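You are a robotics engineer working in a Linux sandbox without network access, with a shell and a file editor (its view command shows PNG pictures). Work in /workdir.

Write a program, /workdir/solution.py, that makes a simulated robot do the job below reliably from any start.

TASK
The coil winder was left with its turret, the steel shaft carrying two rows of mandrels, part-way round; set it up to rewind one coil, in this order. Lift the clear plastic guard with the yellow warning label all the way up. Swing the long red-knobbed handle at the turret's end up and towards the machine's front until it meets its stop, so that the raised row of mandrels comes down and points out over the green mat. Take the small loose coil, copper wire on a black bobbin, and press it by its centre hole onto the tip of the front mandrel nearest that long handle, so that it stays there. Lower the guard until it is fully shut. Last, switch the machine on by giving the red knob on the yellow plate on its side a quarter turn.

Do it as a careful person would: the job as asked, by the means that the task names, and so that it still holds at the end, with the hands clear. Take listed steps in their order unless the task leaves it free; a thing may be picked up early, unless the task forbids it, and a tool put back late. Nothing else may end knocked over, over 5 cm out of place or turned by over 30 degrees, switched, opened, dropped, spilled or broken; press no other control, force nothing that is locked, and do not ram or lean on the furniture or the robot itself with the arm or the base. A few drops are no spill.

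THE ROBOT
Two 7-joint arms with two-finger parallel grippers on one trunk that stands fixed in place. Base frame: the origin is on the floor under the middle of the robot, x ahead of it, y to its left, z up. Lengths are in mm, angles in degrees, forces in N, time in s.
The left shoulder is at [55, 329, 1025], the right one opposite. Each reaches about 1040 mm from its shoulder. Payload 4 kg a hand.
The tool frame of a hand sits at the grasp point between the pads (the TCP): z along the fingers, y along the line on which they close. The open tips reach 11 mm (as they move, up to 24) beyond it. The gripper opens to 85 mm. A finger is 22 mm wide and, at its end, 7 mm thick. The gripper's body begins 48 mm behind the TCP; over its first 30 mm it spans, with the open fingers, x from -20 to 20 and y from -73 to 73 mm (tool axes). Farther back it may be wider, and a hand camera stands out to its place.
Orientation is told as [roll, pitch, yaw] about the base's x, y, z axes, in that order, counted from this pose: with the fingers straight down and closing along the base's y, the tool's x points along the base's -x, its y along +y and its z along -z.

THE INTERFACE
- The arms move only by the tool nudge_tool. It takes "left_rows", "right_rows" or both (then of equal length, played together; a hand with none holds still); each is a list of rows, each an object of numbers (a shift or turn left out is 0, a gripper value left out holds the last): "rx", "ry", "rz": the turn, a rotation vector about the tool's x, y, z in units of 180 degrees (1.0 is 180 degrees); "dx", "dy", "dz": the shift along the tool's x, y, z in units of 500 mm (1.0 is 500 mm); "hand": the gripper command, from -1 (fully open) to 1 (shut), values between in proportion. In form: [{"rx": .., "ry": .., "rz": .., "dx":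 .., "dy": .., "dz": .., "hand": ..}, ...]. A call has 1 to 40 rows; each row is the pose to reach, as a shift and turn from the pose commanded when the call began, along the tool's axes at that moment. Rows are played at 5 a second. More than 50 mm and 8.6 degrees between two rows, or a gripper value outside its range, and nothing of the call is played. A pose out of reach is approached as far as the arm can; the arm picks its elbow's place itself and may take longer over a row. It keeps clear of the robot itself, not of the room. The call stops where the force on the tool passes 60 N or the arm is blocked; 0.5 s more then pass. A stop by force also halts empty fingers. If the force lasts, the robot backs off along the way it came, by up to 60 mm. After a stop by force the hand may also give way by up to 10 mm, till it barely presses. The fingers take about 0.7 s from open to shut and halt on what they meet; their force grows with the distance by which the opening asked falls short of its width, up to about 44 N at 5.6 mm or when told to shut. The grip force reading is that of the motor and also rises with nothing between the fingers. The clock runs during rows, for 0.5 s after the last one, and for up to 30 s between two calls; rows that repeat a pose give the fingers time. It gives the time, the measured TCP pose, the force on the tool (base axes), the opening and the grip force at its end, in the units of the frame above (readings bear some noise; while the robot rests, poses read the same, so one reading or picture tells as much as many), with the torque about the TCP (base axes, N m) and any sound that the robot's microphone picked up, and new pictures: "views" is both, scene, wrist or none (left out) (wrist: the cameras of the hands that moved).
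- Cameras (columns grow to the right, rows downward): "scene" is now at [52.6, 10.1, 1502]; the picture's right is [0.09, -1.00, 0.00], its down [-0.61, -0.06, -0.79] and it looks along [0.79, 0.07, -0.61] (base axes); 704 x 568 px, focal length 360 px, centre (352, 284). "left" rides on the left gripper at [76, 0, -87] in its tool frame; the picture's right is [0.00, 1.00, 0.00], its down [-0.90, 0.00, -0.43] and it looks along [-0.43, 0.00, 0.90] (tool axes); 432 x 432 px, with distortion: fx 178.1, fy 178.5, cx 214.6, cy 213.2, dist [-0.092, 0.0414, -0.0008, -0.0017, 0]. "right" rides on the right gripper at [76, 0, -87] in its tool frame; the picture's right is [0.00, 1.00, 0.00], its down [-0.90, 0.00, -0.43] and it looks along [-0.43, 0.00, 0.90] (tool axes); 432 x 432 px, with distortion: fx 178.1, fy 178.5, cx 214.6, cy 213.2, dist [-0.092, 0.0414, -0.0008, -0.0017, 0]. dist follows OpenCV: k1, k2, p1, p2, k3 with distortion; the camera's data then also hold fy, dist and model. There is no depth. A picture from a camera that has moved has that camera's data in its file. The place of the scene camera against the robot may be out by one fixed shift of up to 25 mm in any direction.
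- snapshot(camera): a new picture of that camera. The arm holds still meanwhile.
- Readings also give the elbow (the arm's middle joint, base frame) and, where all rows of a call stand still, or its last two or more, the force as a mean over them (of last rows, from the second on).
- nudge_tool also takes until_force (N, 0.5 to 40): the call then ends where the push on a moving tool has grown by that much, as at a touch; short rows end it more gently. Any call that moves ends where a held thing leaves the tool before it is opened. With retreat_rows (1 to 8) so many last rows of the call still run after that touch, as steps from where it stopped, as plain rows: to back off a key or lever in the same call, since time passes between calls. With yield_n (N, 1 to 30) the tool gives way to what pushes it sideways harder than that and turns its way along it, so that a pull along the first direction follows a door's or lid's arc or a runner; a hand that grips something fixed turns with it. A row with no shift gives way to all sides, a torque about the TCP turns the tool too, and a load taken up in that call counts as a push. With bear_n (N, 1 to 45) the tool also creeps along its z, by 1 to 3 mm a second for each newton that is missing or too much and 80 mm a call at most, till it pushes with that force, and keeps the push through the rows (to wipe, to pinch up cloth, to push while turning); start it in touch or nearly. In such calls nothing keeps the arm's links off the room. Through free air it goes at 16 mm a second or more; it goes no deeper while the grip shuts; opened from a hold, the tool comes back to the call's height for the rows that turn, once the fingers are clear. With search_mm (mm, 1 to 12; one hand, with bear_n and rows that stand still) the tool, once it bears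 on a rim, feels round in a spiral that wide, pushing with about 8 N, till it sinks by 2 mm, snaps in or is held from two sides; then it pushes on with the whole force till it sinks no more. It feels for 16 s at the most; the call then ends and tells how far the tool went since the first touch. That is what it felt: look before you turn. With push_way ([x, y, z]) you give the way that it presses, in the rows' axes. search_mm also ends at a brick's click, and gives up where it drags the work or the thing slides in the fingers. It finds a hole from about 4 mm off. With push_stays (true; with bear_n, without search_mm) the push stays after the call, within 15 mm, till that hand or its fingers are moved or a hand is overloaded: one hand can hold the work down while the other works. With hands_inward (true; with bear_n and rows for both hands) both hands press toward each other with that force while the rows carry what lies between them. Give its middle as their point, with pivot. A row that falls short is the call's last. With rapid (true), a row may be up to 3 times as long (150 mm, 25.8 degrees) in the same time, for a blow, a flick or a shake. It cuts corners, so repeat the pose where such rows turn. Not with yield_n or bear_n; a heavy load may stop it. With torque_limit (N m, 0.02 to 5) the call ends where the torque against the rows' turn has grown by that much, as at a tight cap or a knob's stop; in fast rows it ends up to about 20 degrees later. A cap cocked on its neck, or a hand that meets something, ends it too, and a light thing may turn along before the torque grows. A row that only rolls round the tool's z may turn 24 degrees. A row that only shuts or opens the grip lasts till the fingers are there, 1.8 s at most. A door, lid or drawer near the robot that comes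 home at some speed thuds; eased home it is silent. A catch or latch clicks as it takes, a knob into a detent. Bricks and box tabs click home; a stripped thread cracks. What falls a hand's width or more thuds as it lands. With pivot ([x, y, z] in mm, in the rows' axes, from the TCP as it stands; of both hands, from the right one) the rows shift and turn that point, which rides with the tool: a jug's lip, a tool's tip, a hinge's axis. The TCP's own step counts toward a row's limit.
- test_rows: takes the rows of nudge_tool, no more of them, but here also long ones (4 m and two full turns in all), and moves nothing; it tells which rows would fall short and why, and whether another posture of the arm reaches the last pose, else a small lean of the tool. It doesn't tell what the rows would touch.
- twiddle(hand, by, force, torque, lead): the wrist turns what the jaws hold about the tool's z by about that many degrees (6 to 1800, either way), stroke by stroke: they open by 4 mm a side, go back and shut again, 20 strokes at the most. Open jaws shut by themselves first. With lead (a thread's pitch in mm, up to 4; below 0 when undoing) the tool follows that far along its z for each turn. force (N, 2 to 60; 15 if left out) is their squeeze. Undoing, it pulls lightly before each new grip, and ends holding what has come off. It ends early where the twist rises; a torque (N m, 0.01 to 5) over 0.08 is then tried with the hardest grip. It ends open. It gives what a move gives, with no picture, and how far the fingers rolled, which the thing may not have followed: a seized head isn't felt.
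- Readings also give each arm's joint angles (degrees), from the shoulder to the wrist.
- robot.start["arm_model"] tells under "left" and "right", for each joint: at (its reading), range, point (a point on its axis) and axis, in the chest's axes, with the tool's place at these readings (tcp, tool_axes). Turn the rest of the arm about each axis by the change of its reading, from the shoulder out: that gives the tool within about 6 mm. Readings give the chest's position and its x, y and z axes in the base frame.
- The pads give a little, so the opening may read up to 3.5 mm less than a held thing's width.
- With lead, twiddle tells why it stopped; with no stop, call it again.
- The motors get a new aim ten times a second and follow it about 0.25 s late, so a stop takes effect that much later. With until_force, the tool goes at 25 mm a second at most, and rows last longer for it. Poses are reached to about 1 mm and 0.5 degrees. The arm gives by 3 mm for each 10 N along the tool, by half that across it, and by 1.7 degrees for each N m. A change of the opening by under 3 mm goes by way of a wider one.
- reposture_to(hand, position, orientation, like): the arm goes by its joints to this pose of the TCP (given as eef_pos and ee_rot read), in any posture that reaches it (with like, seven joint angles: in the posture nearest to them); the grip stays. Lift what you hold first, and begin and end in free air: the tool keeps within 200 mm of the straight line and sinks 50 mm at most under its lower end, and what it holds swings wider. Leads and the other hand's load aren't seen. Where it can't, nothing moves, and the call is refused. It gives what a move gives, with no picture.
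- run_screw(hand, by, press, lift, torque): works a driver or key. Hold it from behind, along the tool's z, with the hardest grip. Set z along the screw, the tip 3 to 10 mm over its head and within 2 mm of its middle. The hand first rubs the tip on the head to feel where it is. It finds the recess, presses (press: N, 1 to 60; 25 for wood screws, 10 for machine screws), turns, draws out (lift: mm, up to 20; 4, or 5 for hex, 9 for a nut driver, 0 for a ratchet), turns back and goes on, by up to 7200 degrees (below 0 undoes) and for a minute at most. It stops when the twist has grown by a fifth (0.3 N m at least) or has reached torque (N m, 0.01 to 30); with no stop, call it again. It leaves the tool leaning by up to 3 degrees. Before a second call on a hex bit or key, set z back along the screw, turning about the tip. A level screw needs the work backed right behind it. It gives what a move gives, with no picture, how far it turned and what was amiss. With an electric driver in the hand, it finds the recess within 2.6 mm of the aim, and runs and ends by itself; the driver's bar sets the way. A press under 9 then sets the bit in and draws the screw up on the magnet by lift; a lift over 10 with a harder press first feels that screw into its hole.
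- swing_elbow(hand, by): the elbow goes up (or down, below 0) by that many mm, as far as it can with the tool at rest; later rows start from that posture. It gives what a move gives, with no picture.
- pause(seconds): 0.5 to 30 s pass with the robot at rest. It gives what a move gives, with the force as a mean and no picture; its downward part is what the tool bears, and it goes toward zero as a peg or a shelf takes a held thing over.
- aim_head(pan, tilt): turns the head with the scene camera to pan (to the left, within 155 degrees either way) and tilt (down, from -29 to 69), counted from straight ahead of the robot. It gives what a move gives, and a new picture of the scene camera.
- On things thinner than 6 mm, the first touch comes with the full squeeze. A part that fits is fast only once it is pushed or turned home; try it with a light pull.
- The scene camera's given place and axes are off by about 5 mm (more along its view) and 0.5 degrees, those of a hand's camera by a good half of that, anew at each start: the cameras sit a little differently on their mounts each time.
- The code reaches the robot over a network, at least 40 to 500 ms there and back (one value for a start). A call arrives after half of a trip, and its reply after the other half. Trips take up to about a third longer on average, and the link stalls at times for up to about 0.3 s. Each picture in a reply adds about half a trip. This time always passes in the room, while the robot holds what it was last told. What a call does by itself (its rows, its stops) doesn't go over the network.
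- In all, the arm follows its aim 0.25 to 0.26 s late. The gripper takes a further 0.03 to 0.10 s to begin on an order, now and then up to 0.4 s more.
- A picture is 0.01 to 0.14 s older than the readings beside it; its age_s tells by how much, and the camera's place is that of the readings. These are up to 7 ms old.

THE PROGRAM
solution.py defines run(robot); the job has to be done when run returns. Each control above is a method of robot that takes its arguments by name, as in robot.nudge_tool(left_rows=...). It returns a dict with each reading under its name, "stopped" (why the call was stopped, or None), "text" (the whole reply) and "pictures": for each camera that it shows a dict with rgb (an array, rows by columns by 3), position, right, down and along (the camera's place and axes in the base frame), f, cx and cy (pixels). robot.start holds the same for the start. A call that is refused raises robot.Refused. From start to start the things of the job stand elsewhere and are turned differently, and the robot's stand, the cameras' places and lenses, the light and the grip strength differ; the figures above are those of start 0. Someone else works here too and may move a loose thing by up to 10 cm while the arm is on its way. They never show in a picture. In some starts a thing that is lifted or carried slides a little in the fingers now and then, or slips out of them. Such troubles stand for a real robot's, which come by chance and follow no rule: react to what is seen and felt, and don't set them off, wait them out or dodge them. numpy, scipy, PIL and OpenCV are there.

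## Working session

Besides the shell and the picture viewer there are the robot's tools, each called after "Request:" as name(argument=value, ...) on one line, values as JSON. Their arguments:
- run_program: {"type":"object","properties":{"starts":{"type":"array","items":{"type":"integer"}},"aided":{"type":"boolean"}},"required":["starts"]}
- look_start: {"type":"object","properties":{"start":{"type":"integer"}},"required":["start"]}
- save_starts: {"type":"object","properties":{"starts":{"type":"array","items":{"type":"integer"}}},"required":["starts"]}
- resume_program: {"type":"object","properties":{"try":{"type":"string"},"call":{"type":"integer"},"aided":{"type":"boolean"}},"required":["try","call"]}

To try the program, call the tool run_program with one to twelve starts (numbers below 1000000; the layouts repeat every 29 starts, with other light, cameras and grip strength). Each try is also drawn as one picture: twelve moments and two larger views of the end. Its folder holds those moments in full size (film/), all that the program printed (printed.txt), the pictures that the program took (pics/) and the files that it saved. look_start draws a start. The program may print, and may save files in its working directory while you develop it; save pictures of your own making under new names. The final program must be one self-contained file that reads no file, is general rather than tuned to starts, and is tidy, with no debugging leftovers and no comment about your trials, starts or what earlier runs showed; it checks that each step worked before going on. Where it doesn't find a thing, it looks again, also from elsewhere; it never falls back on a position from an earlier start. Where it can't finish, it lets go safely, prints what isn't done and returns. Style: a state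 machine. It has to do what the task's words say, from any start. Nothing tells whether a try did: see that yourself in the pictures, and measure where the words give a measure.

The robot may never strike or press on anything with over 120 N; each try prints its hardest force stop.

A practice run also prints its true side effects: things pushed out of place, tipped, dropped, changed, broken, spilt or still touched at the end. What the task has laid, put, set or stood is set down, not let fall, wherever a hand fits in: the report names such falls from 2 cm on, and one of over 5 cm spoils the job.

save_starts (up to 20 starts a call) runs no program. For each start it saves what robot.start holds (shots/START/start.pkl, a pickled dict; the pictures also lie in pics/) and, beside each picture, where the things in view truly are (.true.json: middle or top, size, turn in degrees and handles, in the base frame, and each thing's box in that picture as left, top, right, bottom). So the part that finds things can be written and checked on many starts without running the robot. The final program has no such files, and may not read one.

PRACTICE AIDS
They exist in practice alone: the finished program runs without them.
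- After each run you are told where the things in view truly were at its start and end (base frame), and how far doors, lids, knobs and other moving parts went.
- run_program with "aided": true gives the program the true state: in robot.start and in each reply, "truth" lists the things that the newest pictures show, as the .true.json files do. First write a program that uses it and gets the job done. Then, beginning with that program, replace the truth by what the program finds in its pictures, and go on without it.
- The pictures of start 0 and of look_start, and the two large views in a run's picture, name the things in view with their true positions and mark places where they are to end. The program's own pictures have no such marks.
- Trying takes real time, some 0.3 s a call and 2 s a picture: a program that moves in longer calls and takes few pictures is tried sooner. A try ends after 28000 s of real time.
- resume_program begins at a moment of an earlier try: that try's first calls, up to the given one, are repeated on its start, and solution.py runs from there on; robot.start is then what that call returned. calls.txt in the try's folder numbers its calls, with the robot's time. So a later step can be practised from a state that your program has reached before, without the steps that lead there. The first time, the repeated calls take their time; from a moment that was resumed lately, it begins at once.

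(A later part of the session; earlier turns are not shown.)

Request:
run_program(starts=[1,2,11,5,15,10,13], aided=true)

```text
start 1: the program ran to its end; ended at 146 s after 67 calls; force stops 0; side effects: none; picture: runs/013_start1/film.png
truly, at the start (base frame, mm): clear winder guard middle [970.0, -141.0, 1077.0], turned to -0.0 degrees (shut 0.0, open 100.0); turret handle middle [958.0, 32.0, 972.0], turned to 80.0 degrees (shut 0.0, open 180.0); loosely wound reject coil middle [670.0, 414.0, 719.0], turned 51.0 degrees; sixth side A mandrel top [724.0, 85.0, 1083.0], turned -180.0 degrees; main switch middle [612.0, -275.0, 945.0], turned to 0.0 degrees (shut 0.0, open 90.0); sixth winding flyer middle [724.0, -144.0, 1007.0], turned to 0.0 degrees (shut 0.0, open 360.0)
truly, at the end (base frame, mm): clear winder guard middle [970.0, -236.0, 1247.0], turned to 100.0 degrees (shut 0.0, open 100.0); turret handle middle [958.0, 32.0, 972.0], turned to 80.0 degrees (shut 0.0, open 180.0); loosely wound reject coil middle [670.0, 414.0, 719.0], turned 51.0 degrees; sixth side A mandrel top [724.0, 85.0, 1083.0], turned -180.0 degrees; main switch middle [612.0, -275.0, 945.0], turned to 0.0 degrees (shut 0.0, open 90.0)
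truly, parts that move: clear winder guard turns from 0 (shut) to 100 (open) degrees: -0 at the start, -0 to 100 on the way, 100 at the end; turret handle turns from 0 (shut) to 180 (open) degrees: 80 at the start, 80 to 80 on the way, 80 at the end; main switch turns from 0 (shut) to 90 (open) degrees: 0 at the start, 0 to 0 on the way, 0 at the end; sixth winding flyer turns from 0 (shut) to 360 (open) degrees: 0 at the start, 0 to 0 on the way, 0 at the end; fifth winding flyer turns from 0 (shut) to 360 (open) degrees: 0 at the start, 0 to 0 on the way, 0 at the end; fourth winding flyer turns from 0 (shut) to 360 (open) degrees: 0 at the start, 0 to 0 on the way, 0 at the end; third winding flyer turns from 0 (shut) to 360 (open) degrees: 0 at the start, 0 to 0 on the way, 0 at the end; second winding flyer turns from 0 (shut) to 360 (open) degrees: 0 at the start, 0 to 0 on the way, 0 at the end
Trouble with lifting the guard: the arm was stopped on its way: stopped (right hand): the arm was blocked (hand on something outside); the commanded pose is now the measured one
Trouble with lifting the guard: the arm finds no way there
Trouble with lifting the guard: the arm finds no way there
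Not done: lifting the guard; swinging the turret to its stop; finding the coil; taking the coil; pressing the coil onto the mandrel; shutting the guard; switching the machine on; checking the result.
frame [949.7, 36.11, 0.07, 79.33] calls 67 cpu 5

start 2: the program ran to its end; ended at 384 s after 167 calls; force stops 0; side effects: none; picture: runs/013_start2/film.png
truly, at the start (base frame, mm): clear winder guard middle [920.0, -91.0, 1077.0], turned to -0.0 degrees (shut 0.0, open 100.0); turret handle middle [908.0, 82.0, 972.0], turned to 80.0 degrees (shut 0.0, open 180.0); loosely wound reject coil middle [617.0, 316.0, 719.0], turned 43.0 degrees; sixth side A mandrel top [674.0, 135.0, 1083.0], turned -180.0 degrees; main switch middle [562.0, -225.0, 945.0], turned to 0.0 degrees (shut 0.0, open 90.0); sixth winding flyer middle [674.0, -94.0, 1007.0], turned to 0.0 degrees (shut 0.0, open 360.0)
truly, at the end (base frame, mm): clear winder guard middle [920.0, -91.0, 1077.0], turned to -0.0 degrees (shut 0.0, open 100.0); turret handle middle [908.0, 83.0, 973.0], turned to -0.0 degrees (shut 0.0, open 180.0); loosely wound reject coil middle [674.0, 201.0, 937.0], turned -90.0 degrees; sixth side A mandrel top [674.0, 202.0, 941.0], turned -180.0 degrees; main switch middle [562.0, -225.0, 945.0], turned to 90.0 degrees (shut 0.0, open 90.0)
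truly, parts that move: clear winder guard turns from 0 (shut) to 100 (open) degrees: -0 at the start, -0 to 100 on the way, -0 at the end; turret handle turns from 0 (shut) to 180 (open) degrees: 80 at the start, 0 to 80 on the way, -0 at the end; main switch turns from 0 (shut) to 90 (open) degrees: 0 at the start, 0 to 90 on the way, 90 at the end; sixth winding flyer turns from 0 (shut) to 360 (open) degrees: 0 at the start, 0 to 0 on the way, 0 at the end; fifth winding flyer turns from 0 (shut) to 360 (open) degrees: 0 at the start, 0 to 0 on the way, 0 at the end; fourth winding flyer turns from 0 (shut) to 360 (open) degrees: 0 at the start, 0 to 0 on the way, 0 at the end; third winding flyer turns from 0 (shut) to 360 (open) degrees: 0 at the start, 0 to 0 on the way, 0 at the end; second winding flyer turns from 0 (shut) to 360 (open) degrees: 0 at the start, 0 to 0 on the way, 0 at the end
Trouble with shutting the guard: the arm finds no way there
Done: the turret is at its stop, the coil on its mandrel, the guard shut and the machine on.
frame [902.39, 85.73, 0.15, 79.95] calls 167 cpu 23

start 11: the program ran to its end; ended at 492 s after 183 calls; force stops 0; side effects: none; picture: runs/013_start11/film.png
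truly, at the start (base frame, mm): clear winder guard middle [970.0, -91.0, 1077.0], turned to -0.0 degrees (shut 0.0, open 100.0); turret handle middle [958.0, 82.0, 972.0], turned to 80.0 degrees (shut 0.0, open 180.0); loosely wound reject coil middle [673.0, 409.0, 719.0], turned 140.0 degrees; sixth side A mandrel top [724.0, 135.0, 1083.0], turned -180.0 degrees; main switch middle [612.0, -225.0, 945.0], turned to 0.0 degrees (shut 0.0, open 90.0); sixth winding flyer middle [724.0, -94.0, 1007.0], turned to 0.0 degrees (shut 0.0, open 360.0)
truly, at the end (base frame, mm): clear winder guard middle [970.0, -91.0, 1077.0], turned to -0.0 degrees (shut 0.0, open 100.0); turret handle middle [958.0, 83.0, 973.0], turned to 0.0 degrees (shut 0.0, open 180.0); loosely wound reject coil middle [724.0, 201.0, 937.0], turned 180.0 degrees; sixth side A mandrel top [724.0, 202.0, 941.0], turned -180.0 degrees; main switch middle [612.0, -225.0, 945.0], turned to 90.0 degrees (shut 0.0, open 90.0)
truly, parts that move: clear winder guard turns from 0 (shut) to 100 (open) degrees: -0 at the start, -0 to 100 on the way, -0 at the end; turret handle turns from 0 (shut) to 180 (open) degrees: 80 at the start, -0 to 80.1 on the way, 0 at the end; main switch turns from 0 (shut) to 90 (open) degrees: 0 at the start, 0 to 90 on the way, 90 at the end; sixth winding flyer turns from 0 (shut) to 360 (open) degrees: 0 at the start, 0 to 0 on the way, 0 at the end; fifth winding flyer turns from 0 (shut) to 360 (open) degrees: 0 at the start, 0 to 0 on the way, 0 at the end; fourth winding flyer turns from 0 (shut) to 360 (open) degrees: 0 at the start, 0 to 0 on the way, 0 at the end; third winding flyer turns from 0 (shut) to 360 (open) degrees: 0 at the start, 0 to 0 on the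 way, 0 at the end; second winding flyer turns from 0 (shut) to 360 (open) degrees: 0 at the start, 0 to 0 on the way, 0 at the end
Trouble with lifting the guard: the guard is at 3 degrees
Done: the turret is at its stop, the coil on its mandrel, the guard shut and the machine on.
frame [951.29, 83.73, 0.06, 80.0] calls 183 cpu 20

start 5: the program ran to its end; ended at 896 s after 331 calls; force stops 0; side effects: spare bobbin was pushed out of place; picture: runs/013_start5/film.png
truly, at the start (base frame, mm): clear winder guard middle [920.0, -41.0, 1077.0], turned to -0.0 degrees (shut 0.0, open 100.0); turret handle middle [908.0, 132.0, 972.0], turned to 80.0 degrees (shut 0.0, open 180.0); loosely wound reject coil middle [587.0, 258.0, 719.0], turned -153.0 degrees; sixth side A mandrel top [674.0, 185.0, 1083.0], turned -180.0 degrees; main switch middle [562.0, -175.0, 945.0], turned to 0.0 degrees (shut 0.0, open 90.0); sixth winding flyer middle [674.0, -44.0, 1007.0], turned to 0.0 degrees (shut 0.0, open 360.0)
truly, at the end (base frame, mm): clear winder guard middle [920.0, -136.0, 1247.0], turned to 100.0 degrees (shut 0.0, open 100.0); turret handle middle [908.0, 133.0, 973.0], turned to 0.0 degrees (shut 0.0, open 180.0); loosely wound reject coil middle [587.0, 258.0, 719.0], turned -153.0 degrees; sixth side A mandrel top [674.0, 252.0, 941.0], turned -180.0 degrees; main switch middle [562.0, -175.0, 945.0], turned to 0.0 degrees (shut 0.0, open 90.0); big blue crate middle [18.0, 1138.0, 597.0], turned 176.0 degrees
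truly, parts that move: clear winder guard turns from 0 (shut) to 100 (open) degrees: -0 at the start, -0 to 100 on the way, 100 at the end; turret handle turns from 0 (shut) to 180 (open) degrees: 80 at the start, -0 to 80 on the way, 0 at the end; main switch turns from 0 (shut) to 90 (open) degrees: 0 at the start, 0 to 0 on the way, 0 at the end; sixth winding flyer turns from 0 (shut) to 360 (open) degrees: 0 at the start, 0 to 0 on the way, 0 at the end; fifth winding flyer turns from 0 (shut) to 360 (open) degrees: 0 at the start, 0 to 0 on the way, 0 at the end; fourth winding flyer turns from 0 (shut) to 360 (open) degrees: 0 at the start, 0 to 0 on the way, 0 at the end; third winding flyer turns from 0 (shut) to 360 (open) degrees: 0 at the start, 0 to 0 on the way, 0 at the end; second winding flyer turns from 0 (shut) to 360 (open) degrees: 0 at the start, 0 to 0 on the way, 0 at the end
Trouble with taking the coil: the coil is no longer where it was
Trouble with taking the coil: the arms find no room for it
Trouble with taking the coil: the arms find no room for it
Trouble with taking the coil: the arms find no room for it
Trouble with taking the coil: the arms find no room for it
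Trouble with taking the coil: the arms find no room for it
Trouble with taking the coil: the coil is no longer where it was
Trouble with taking the coil: the coil is no longer where it was
Not done: taking the coil; pressing the coil onto the mandrel; shutting the guard; switching the machine on; checking the result.
frame [901.37, 135.86, 0.04, 79.87] calls 331 cpu 152

start 15: the program ran to its end; ended at 420 s after 176 calls; force stops 0; side effects: none; picture: runs/013_start15/film.png
truly, at the start (base frame, mm): clear winder guard middle [970.0, -41.0, 1077.0], turned to -0.0 degrees (shut 0.0, open 100.0); turret handle middle [958.0, 132.0, 972.0], turned to 80.0 degrees (shut 0.0, open 180.0); loosely wound reject coil middle [671.0, 422.0, 719.0], turned -142.0 degrees; sixth side A mandrel top [724.0, 185.0, 1083.0], turned -180.0 degrees; main switch middle [612.0, -175.0, 945.0], turned to 0.0 degrees (shut 0.0, open 90.0)
truly, at the end (base frame, mm): clear winder guard middle [970.0, -41.0, 1077.0], turned to -0.0 degrees (shut 0.0, open 100.0); turret handle middle [958.0, 133.0, 973.0], turned to -0.0 degrees (shut 0.0, open 180.0); loosely wound reject coil middle [724.0, 251.0, 937.0], turned 90.0 degrees; sixth side A mandrel top [724.0, 252.0, 941.0], turned -180.0 degrees; main switch middle [612.0, -175.0, 945.0], turned to 90.0 degrees (shut 0.0, open 90.0)
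truly, parts that move: clear winder guard turns from 0 (shut) to 100 (open) degrees: -0 at the start, -0 to 100 on the way, -0 at the end; turret handle turns from 0 (shut) to 180 (open) degrees: 80 at the start, 0 to 80.8 on the way, -0 at the end; main switch turns from 0 (shut) to 90 (open) degrees: 0 at the start, 0 to 90 on the way, 90 at the end; sixth winding flyer turns from 0 (shut) to 360 (open) degrees: 0 at the start, 0 to 0 on the way, 0 at the end; fifth winding flyer turns from 0 (shut) to 360 (open) degrees: 0 at the start, 0 to 0 on the way, 0 at the end; fourth winding flyer turns from 0 (shut) to 360 (open) degrees: 0 at the start, 0 to 0 on the way, 0 at the end; third winding flyer turns from 0 (shut) to 360 (open) degrees: 0 at the start, 0 to 0 on the way, 0 at the end; second winding flyer turns from 0 (shut) to 360 (open) degrees: 0 at the start, 0 to 0 on the way, 0 at the end
Trouble with shutting the guard: the arm finds no way there
Done: the turret is at its stop, the coil on its mandrel, the guard shut and the machine on.
frame [949.76, 133.72, -0.04, 80.14] calls 176 cpu 20

start 10: the program ran to its end; ended at 459 s after 188 calls; force stops 0; side effects: none; picture: runs/013_start10/film.png
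truly, at the start (base frame, mm): clear winder guard middle [621.0, -680.0, 1077.0], turned to -0.0 degrees (shut 0.0, open 100.0); turret handle middle [735.0, -548.0, 972.0], turned to 80.0 degrees (shut 0.0, open 180.0); loosely wound reject coil middle [699.0, -177.0, 719.0], turned 56.0 degrees; sixth side A mandrel top [607.0, -346.0, 1083.0], turned 135.0 degrees; main switch middle [273.0, -521.0, 945.0], turned to 0.0 degrees (shut 0.0, open 90.0); sixth winding flyer middle [446.0, -507.0, 1007.0], turned to 0.0 degrees (shut 0.0, open 360.0); fifth winding flyer middle [516.0, -578.0, 1007.0], turned to 0.0 degrees (shut 0.0, open 360.0); fourth winding flyer middle [587.0, -649.0, 1007.0], turned to 0.0 degrees (shut 0.0, open 360.0); coil winder cord middle [-33.0, -828.0, 779.0]; low wire spool middle [66.0, -887.0, 764.0], turned 10.0 degrees; coil winder plug middle [-161.0, -910.0, 950.0], turned 135.0 degrees
truly, at the end (base frame, mm): clear winder guard middle [621.0, -680.0, 1077.0], turned to -0.0 degrees (shut 0.0, open 100.0); turret handle middle [736.0, -548.0, 973.0], turned to 0.0 degrees (shut 0.0, open 180.0); loosely wound reject coil middle [654.0, -299.0, 937.0], turned -135.0 degrees; sixth side A mandrel top [655.0, -298.0, 941.0], turned 135.0 degrees; main switch middle [273.0, -521.0, 945.0], turned to 90.0 degrees (shut 0.0, open 90.0); coil winder plug middle [-161.0, -910.0, 950.0], turned 135.0 degrees
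truly, parts that move: clear winder guard turns from 0 (shut) to 100 (open) degrees: -0 at the start, -0 to 97.2 on the way, -0 at the end; turret handle turns from 0 (shut) to 180 (open) degrees: 80 at the start, 0 to 80.1 on the way, 0 at the end; main switch turns from 0 (shut) to 90 (open) degrees: 0 at the start, 0 to 90 on the way, 90 at the end; sixth winding flyer turns from 0 (shut) to 360 (open) degrees: 0 at the start, 0 to 0 on the way, 0 at the end; fifth winding flyer turns from 0 (shut) to 360 (open) degrees: 0 at the start, 0 to 0 on the way, 0 at the end; fourth winding flyer turns from 0 (shut) to 360 (open) degrees: 0 at the start, 0 to 0 on the way, 0 at the end; third winding flyer turns from 0 (shut) to 360 (open) degrees: 0 at the start, 0 to 0 on the way, 0 at the end; second winding flyer turns from 0 (shut) to 360 (open) degrees: 0 at the start, 0 to 0 on the way, 0 at the end
Done: the turret is at its stop, the coil on its mandrel, the guard shut and the machine on.
frame [732.85, -540.34, -44.78, 80.1] calls 188 cpu 31

start 13: the program ran to its end; ended at 256 s after 124 calls; force stops 0; side effects: none; picture: runs/013_start13/film.png
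truly, at the start (base frame, mm): clear winder guard middle [551.0, -750.0, 1077.0], turned to -0.0 degrees (shut 0.0, open 100.0); turret handle middle [665.0, -619.0, 972.0], turned to 80.0 degrees (shut 0.0, open 180.0); loosely wound reject coil middle [686.0, -181.0, 719.0], turned 6.0 degrees; sixth side A mandrel top [536.0, -417.0, 1083.0], turned 135.0 degrees; main switch middle [203.0, -592.0, 945.0], turned to 0.0 degrees (shut 0.0, open 90.0); sixth winding flyer middle [375.0, -578.0, 1007.0], turned to 0.0 degrees (shut 0.0, open 360.0); fifth winding flyer middle [446.0, -649.0, 1007.0], turned to 0.0 degrees (shut 0.0, open 360.0); fourth winding flyer middle [516.0, -719.0, 1007.0], turned to 0.0 degrees (shut 0.0, open 360.0); empty bobbin middle [472.0, -556.0, 831.0], turned -32.0 degrees; empty bobbin middle [469.0, -593.0, 809.0], turned -110.0 degrees
truly, at the end (base frame, mm): clear winder guard middle [484.0, -817.0, 1247.0], turned to 99.5 degrees (shut 0.0, open 100.0); turret handle middle [665.0, -618.0, 973.0], turned to 0.0 degrees (shut 0.0, open 180.0); loosely wound reject coil middle [584.0, -370.0, 937.0], turned -135.0 degrees; sixth side A mandrel top [584.0, -369.0, 941.0], turned 135.0 degrees; main switch middle [203.0, -592.0, 945.0], turned to 0.0 degrees (shut 0.0, open 90.0)
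truly, parts that move: clear winder guard turns from 0 (shut) to 100 (open) degrees: -0 at the start, -0 to 99.5 on the way, 99.5 at the end; turret handle turns from 0 (shut) to 180 (open) degrees: 80 at the start, 0 to 80 on the way, 0 at the end; main switch turns from 0 (shut) to 90 (open) degrees: 0 at the start, 0 to 0 on the way, 0 at the end; sixth winding flyer turns from 0 (shut) to 360 (open) degrees: 0 at the start, 0 to 0 on the way, 0 at the end; fifth winding flyer turns from 0 (shut) to 360 (open) degrees: 0 at the start, 0 to 0 on the way, 0 at the end; fourth winding flyer turns from 0 (shut) to 360 (open) degrees: 0 at the start, 0 to 0 on the way, 0 at the end; third winding flyer turns from 0 (shut) to 360 (open) degrees: 0 at the start, 0 to 0 on the way, 0 at the end; second winding flyer turns from 0 (shut) to 360 (open) degrees: 0 at the start, 0 to 0 on the way, 0 at the end
Trouble with shutting the guard: the arm finds no way there
Trouble with shutting the guard: the arm finds no way there
Trouble with shutting the guard: the arm finds no way there
Not done: shutting the guard; switching the machine on; checking the result.
frame [661.15, -613.78, -44.85, 80.21] calls 124 cpu 12
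```

```bash
cd /workdir; ls runs | tail -8; cut -c1-260 runs/013_start1/log.txt | grep -v snapshot | sed -n 14,90p
```

```text
012_start0
013_start1
013_start10
013_start11
013_start13
013_start15
013_start2
013_start5
12 t26 rep left p[-665.0, -153.0, 1188.0] dq1 
13 t28 rep left p[-542.0, -120.0, 1177.0] dq1 
14 t31 rep left p[-488.0, -65.0, 1023.0] dq0 
  >> learn (0.9s) [949.6, 35.49, -0.02, 79.32] doubt [0.57, 1.46, 0.18, 0.44] seen [('l', 'ball', 32), ('l', 'plate', 9), ('l', 'mat', 44)]
  >> size_up (1.1s) ======== -> RAISE_GUARD
  >> choose (0.1s) Move #4  merit 42.5 q[52.0, 12.0, 118.0, 83.0, -11.0, 103.0, -161.0]
16 t35 rep left p[-365.0, -60.0, 1205.0] dq1 
17 t37 rep left p[-310.0, 80.0, 1419.0] dq7 
18 t40 rep left p[-331.0, 345.0, 1521.0] dq3 
19 t42 rep left p[-414.0, 651.0, 1413.0] dq1 
20 t44 rep left p[-504.0, 591.0, 1242.0] dq3 
21 t47 rep left p[-682.0, 505.0, 1194.0] dq4 
  >> choose (0.1s) Stroke #0  merit 7.1 q[-15.0, 40.0, -88.0, 83.0, 90.0, 77.0, 106.0]
23 t49 nudge_tool right rows2 p[-781.3, -646.0, 1194.6] z[-0.0, -0.0, -1.0] F[-0.4, -0.3, -0.4] T[-0.02, -0.02, 0.01] w27.7  guard=-0.0 handle=80.0 coil=[-279.7, 378.4, 719.0],51.0,0 switch=0.0
24 t51 rep right p[-610.0, -667.0, 1178.0] dq0 
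25 t54 rep right p[-379.0, -516.0, 1176.0] dq3 
26 t57 rep right p[-285.0, -149.0, 1183.0] dq4 
  >> learn (0.6s) [949.7, 36.11, 0.07, 79.33] doubt [0.55, 0.96, 0.09, 0.44] seen [('r', 'label', 25)]
28 t62 nudge_tool right rows18 p[-142.6, -175.2, 1129.4] z[0.79, 0.01, -0.62] F[-0.5, -0.2, 1.0] T[0.01, 0.01, 0.01] w27.7  guard=-0.0 handle=80.0 coil=[-279.2, 378.2, 719.0],51.0,0 switch=0.0
29 t63 nudge_tool right rows2 p[-142.4, -176.1, 1129.7] z[0.79, 0.0, -0.62] F[-1.5, -1.8, 0.3] T[-0.07, 0.13, -0.07] w10.3  guard=-0.0 handle=80.0 coil=[-279.2, 378.2, 719.0],51.0,0 switch=0.0
30 t71 nudge_tool right rows36 p[-142.8, -311.8, 1239.6] z[0.77, 0.61, 0.15] F[5.7, 13.6, -9.6] T[-0.29, -0.4, 0.73] w10.3  guard=93.1 handle=80.0 coil=[-279.2, 378.2, 719.0],51.0,0 switch=0.0
31 t73 nudge_tool right rows10 p[-142.7, -326.7, 1237.7] z[0.79, 0.6, 0.15] F[8.9, 19.8, -6.4] T[0.12, -0.13, -0.1] w10.3  guard=100.0 handle=80.0 coil=[-279.2, 378.2, 719.0],51.0,0 switch=0.0
32 t75 nudge_tool right rows2 p[-143.0, -325.9, 1238.6] z[0.79, 0.6, 0.15] F[-0.4, 0.6, -0.3] T[-0.01, -0.01, 0.01] w27.5  guard=100.0 handle=80.0 coil=[-279.2, 378.2, 719.0],51.0,0 switch=0.0
33 t79 nudge_tool right rows16 p[-287.3, -400.5, 1246.5] z[0.8, 0.58, 0.13] F[-0.2, 0.1, 0.7] T[0.03, -0.0, 0.02] w27.5  guard=100.0 handle=80.0 coil=[-279.2, 378.2, 719.0],51.0,0 switch=0.0
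  >> choose (0.1s) Move #1  merit 36.7 q[-31.0, -14.0, 68.0, 82.0, 14.0, 103.0, 161.0]
35 t82 rep right p[-263.0, -492.0, 1314.0] dq65 want[-74.0, 90.0, -138.0, 81.0, 46.0, 2.0, 104.0] got[-75.0, 56.0, -79.0, 98.0, 72.0, -38.0, 39.0]  STOP stopped (right hand): the arm was blocked (hand on something outside); the commanded pose is now the measur
  !! raise_guard: the arm was stopped on its way: stopped (right hand): the arm was blocked (hand on something outside); the commanded pose is now the measured one
  >> choose (0.1s) Move #3  merit 33.1 q[23.0, -16.0, 70.0, 82.0, 15.0, 103.0, 160.0]
36 t86 rep right p[-689.0, 60.0, 1391.0] dq0 
37 t89 rep right p[-421.0, 21.0, 1224.0] dq1 
38 t92 rep right p[-471.0, -153.0, 1028.0] dq1 
39 t94 rep right p[-466.0, -395.0, 1106.0] dq0 
40 t97 rep right p[-601.0, -570.0, 1185.0] dq5 
41 t99 rep right p[-783.0, -646.0, 1195.0] dq2 
  >> choose (0.1s) Stroke #0  merit 12.8 q[109.0, -82.0, 63.0, 106.0, 83.0, 17.0, 74.0]
43 t102 rep right p[-559.0, -692.0, 1160.0] dq1 
44 t105 rep right p[-370.0, -489.0, 1235.0] dq7 
45 reposture_to REFUSED it found no way there; nothing moved [109.0, -82.0, 63.0, 106.0, 83.0, 17.0, 74.0]
46 reposture_to REFUSED it found no way there; nothing moved [109.0, -82.0, 63.0, 106.0, 83.0, 17.0, 74.0]
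47 reposture_to REFUSED it found no way there; nothing moved [109.0, -82.0, 63.0, 106.0, 83.0, 17.0, 74.0]
48 reposture_to REFUSED it found no way there; nothing moved [109.0, -82.0, 63.0, 106.0, 83.0, 17.0, 74.0]
  !! raise_guard: the arm finds no way there
  >> choose (0.1s) Move #4  merit 41.6 q[47.0, 13.0, 113.0, 82.0, -12.0, 103.0, -161.0]
49 t108 rep right p[-393.0, -554.0, 1154.0] dq1 
50 t111 rep right p[-457.0, -615.0, 1109.0] dq1 
51 t114 rep right p[-538.0, -650.0, 1101.0] dq1 
52 t117 rep right p[-611.0, -650.0, 1121.0] dq1 
53 t120 rep right p[-659.0, -623.0, 1157.0] dq3 
54 t122 rep right p[-673.0, -576.0, 1195.0] dq4 
  >> choose (0.1s) Stroke #0  merit 12.8 q[102.0, -48.0, 99.0, 106.0, -89.0, 31.0, -137.0]
56 t125 rep right p[-417.0, -468.0, 1262.0] dq2 
57 reposture_to REFUSED it found no way there; nothing moved [102.0, -48.0, 99.0, 106.0, -89.0, 31.0, -137.0]
58 reposture_to REFUSED it found no way there; nothing moved [102.0, -48.0, 99.0, 106.0, -89.0, 31.0, -137.0]
59 reposture_to REFUSED it found no way there; nothing moved [102.0, -48.0, 99.0, 106.0, -89.0, 31.0, -137.0]
60 reposture_to REFUSED it found no way there; nothing moved [102.0, -48.0, 99.0, 106.0, -89.0, 31.0, -137.0]
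  !! raise_guard: the arm finds no way there
  >> choose (0.1s) Move #0  merit 41.6 q[-4.0, -15.0, 69.0, 82.0, 14.0, 103.0, 161.0]
61 t128 rep right p[-465.0, -513.0, 1242.0] dq2 
62 t132 rep right p[-520.0, -557.0, 1221.0] dq1 
63 t134 rep right p[-585.0, -599.0, 1203.0] dq1 
64 t137 rep right p[-658.0, -633.0, 1190.0] dq2 
65 t140 rep right p[-739.0, -657.0, 1182.0] dq1 
66 t143 rep right p[-825.0, -669.0, 1184.0] dq2 
67 t146 rep right p[-912.0, -662.0, 1195.0] dq2 
```

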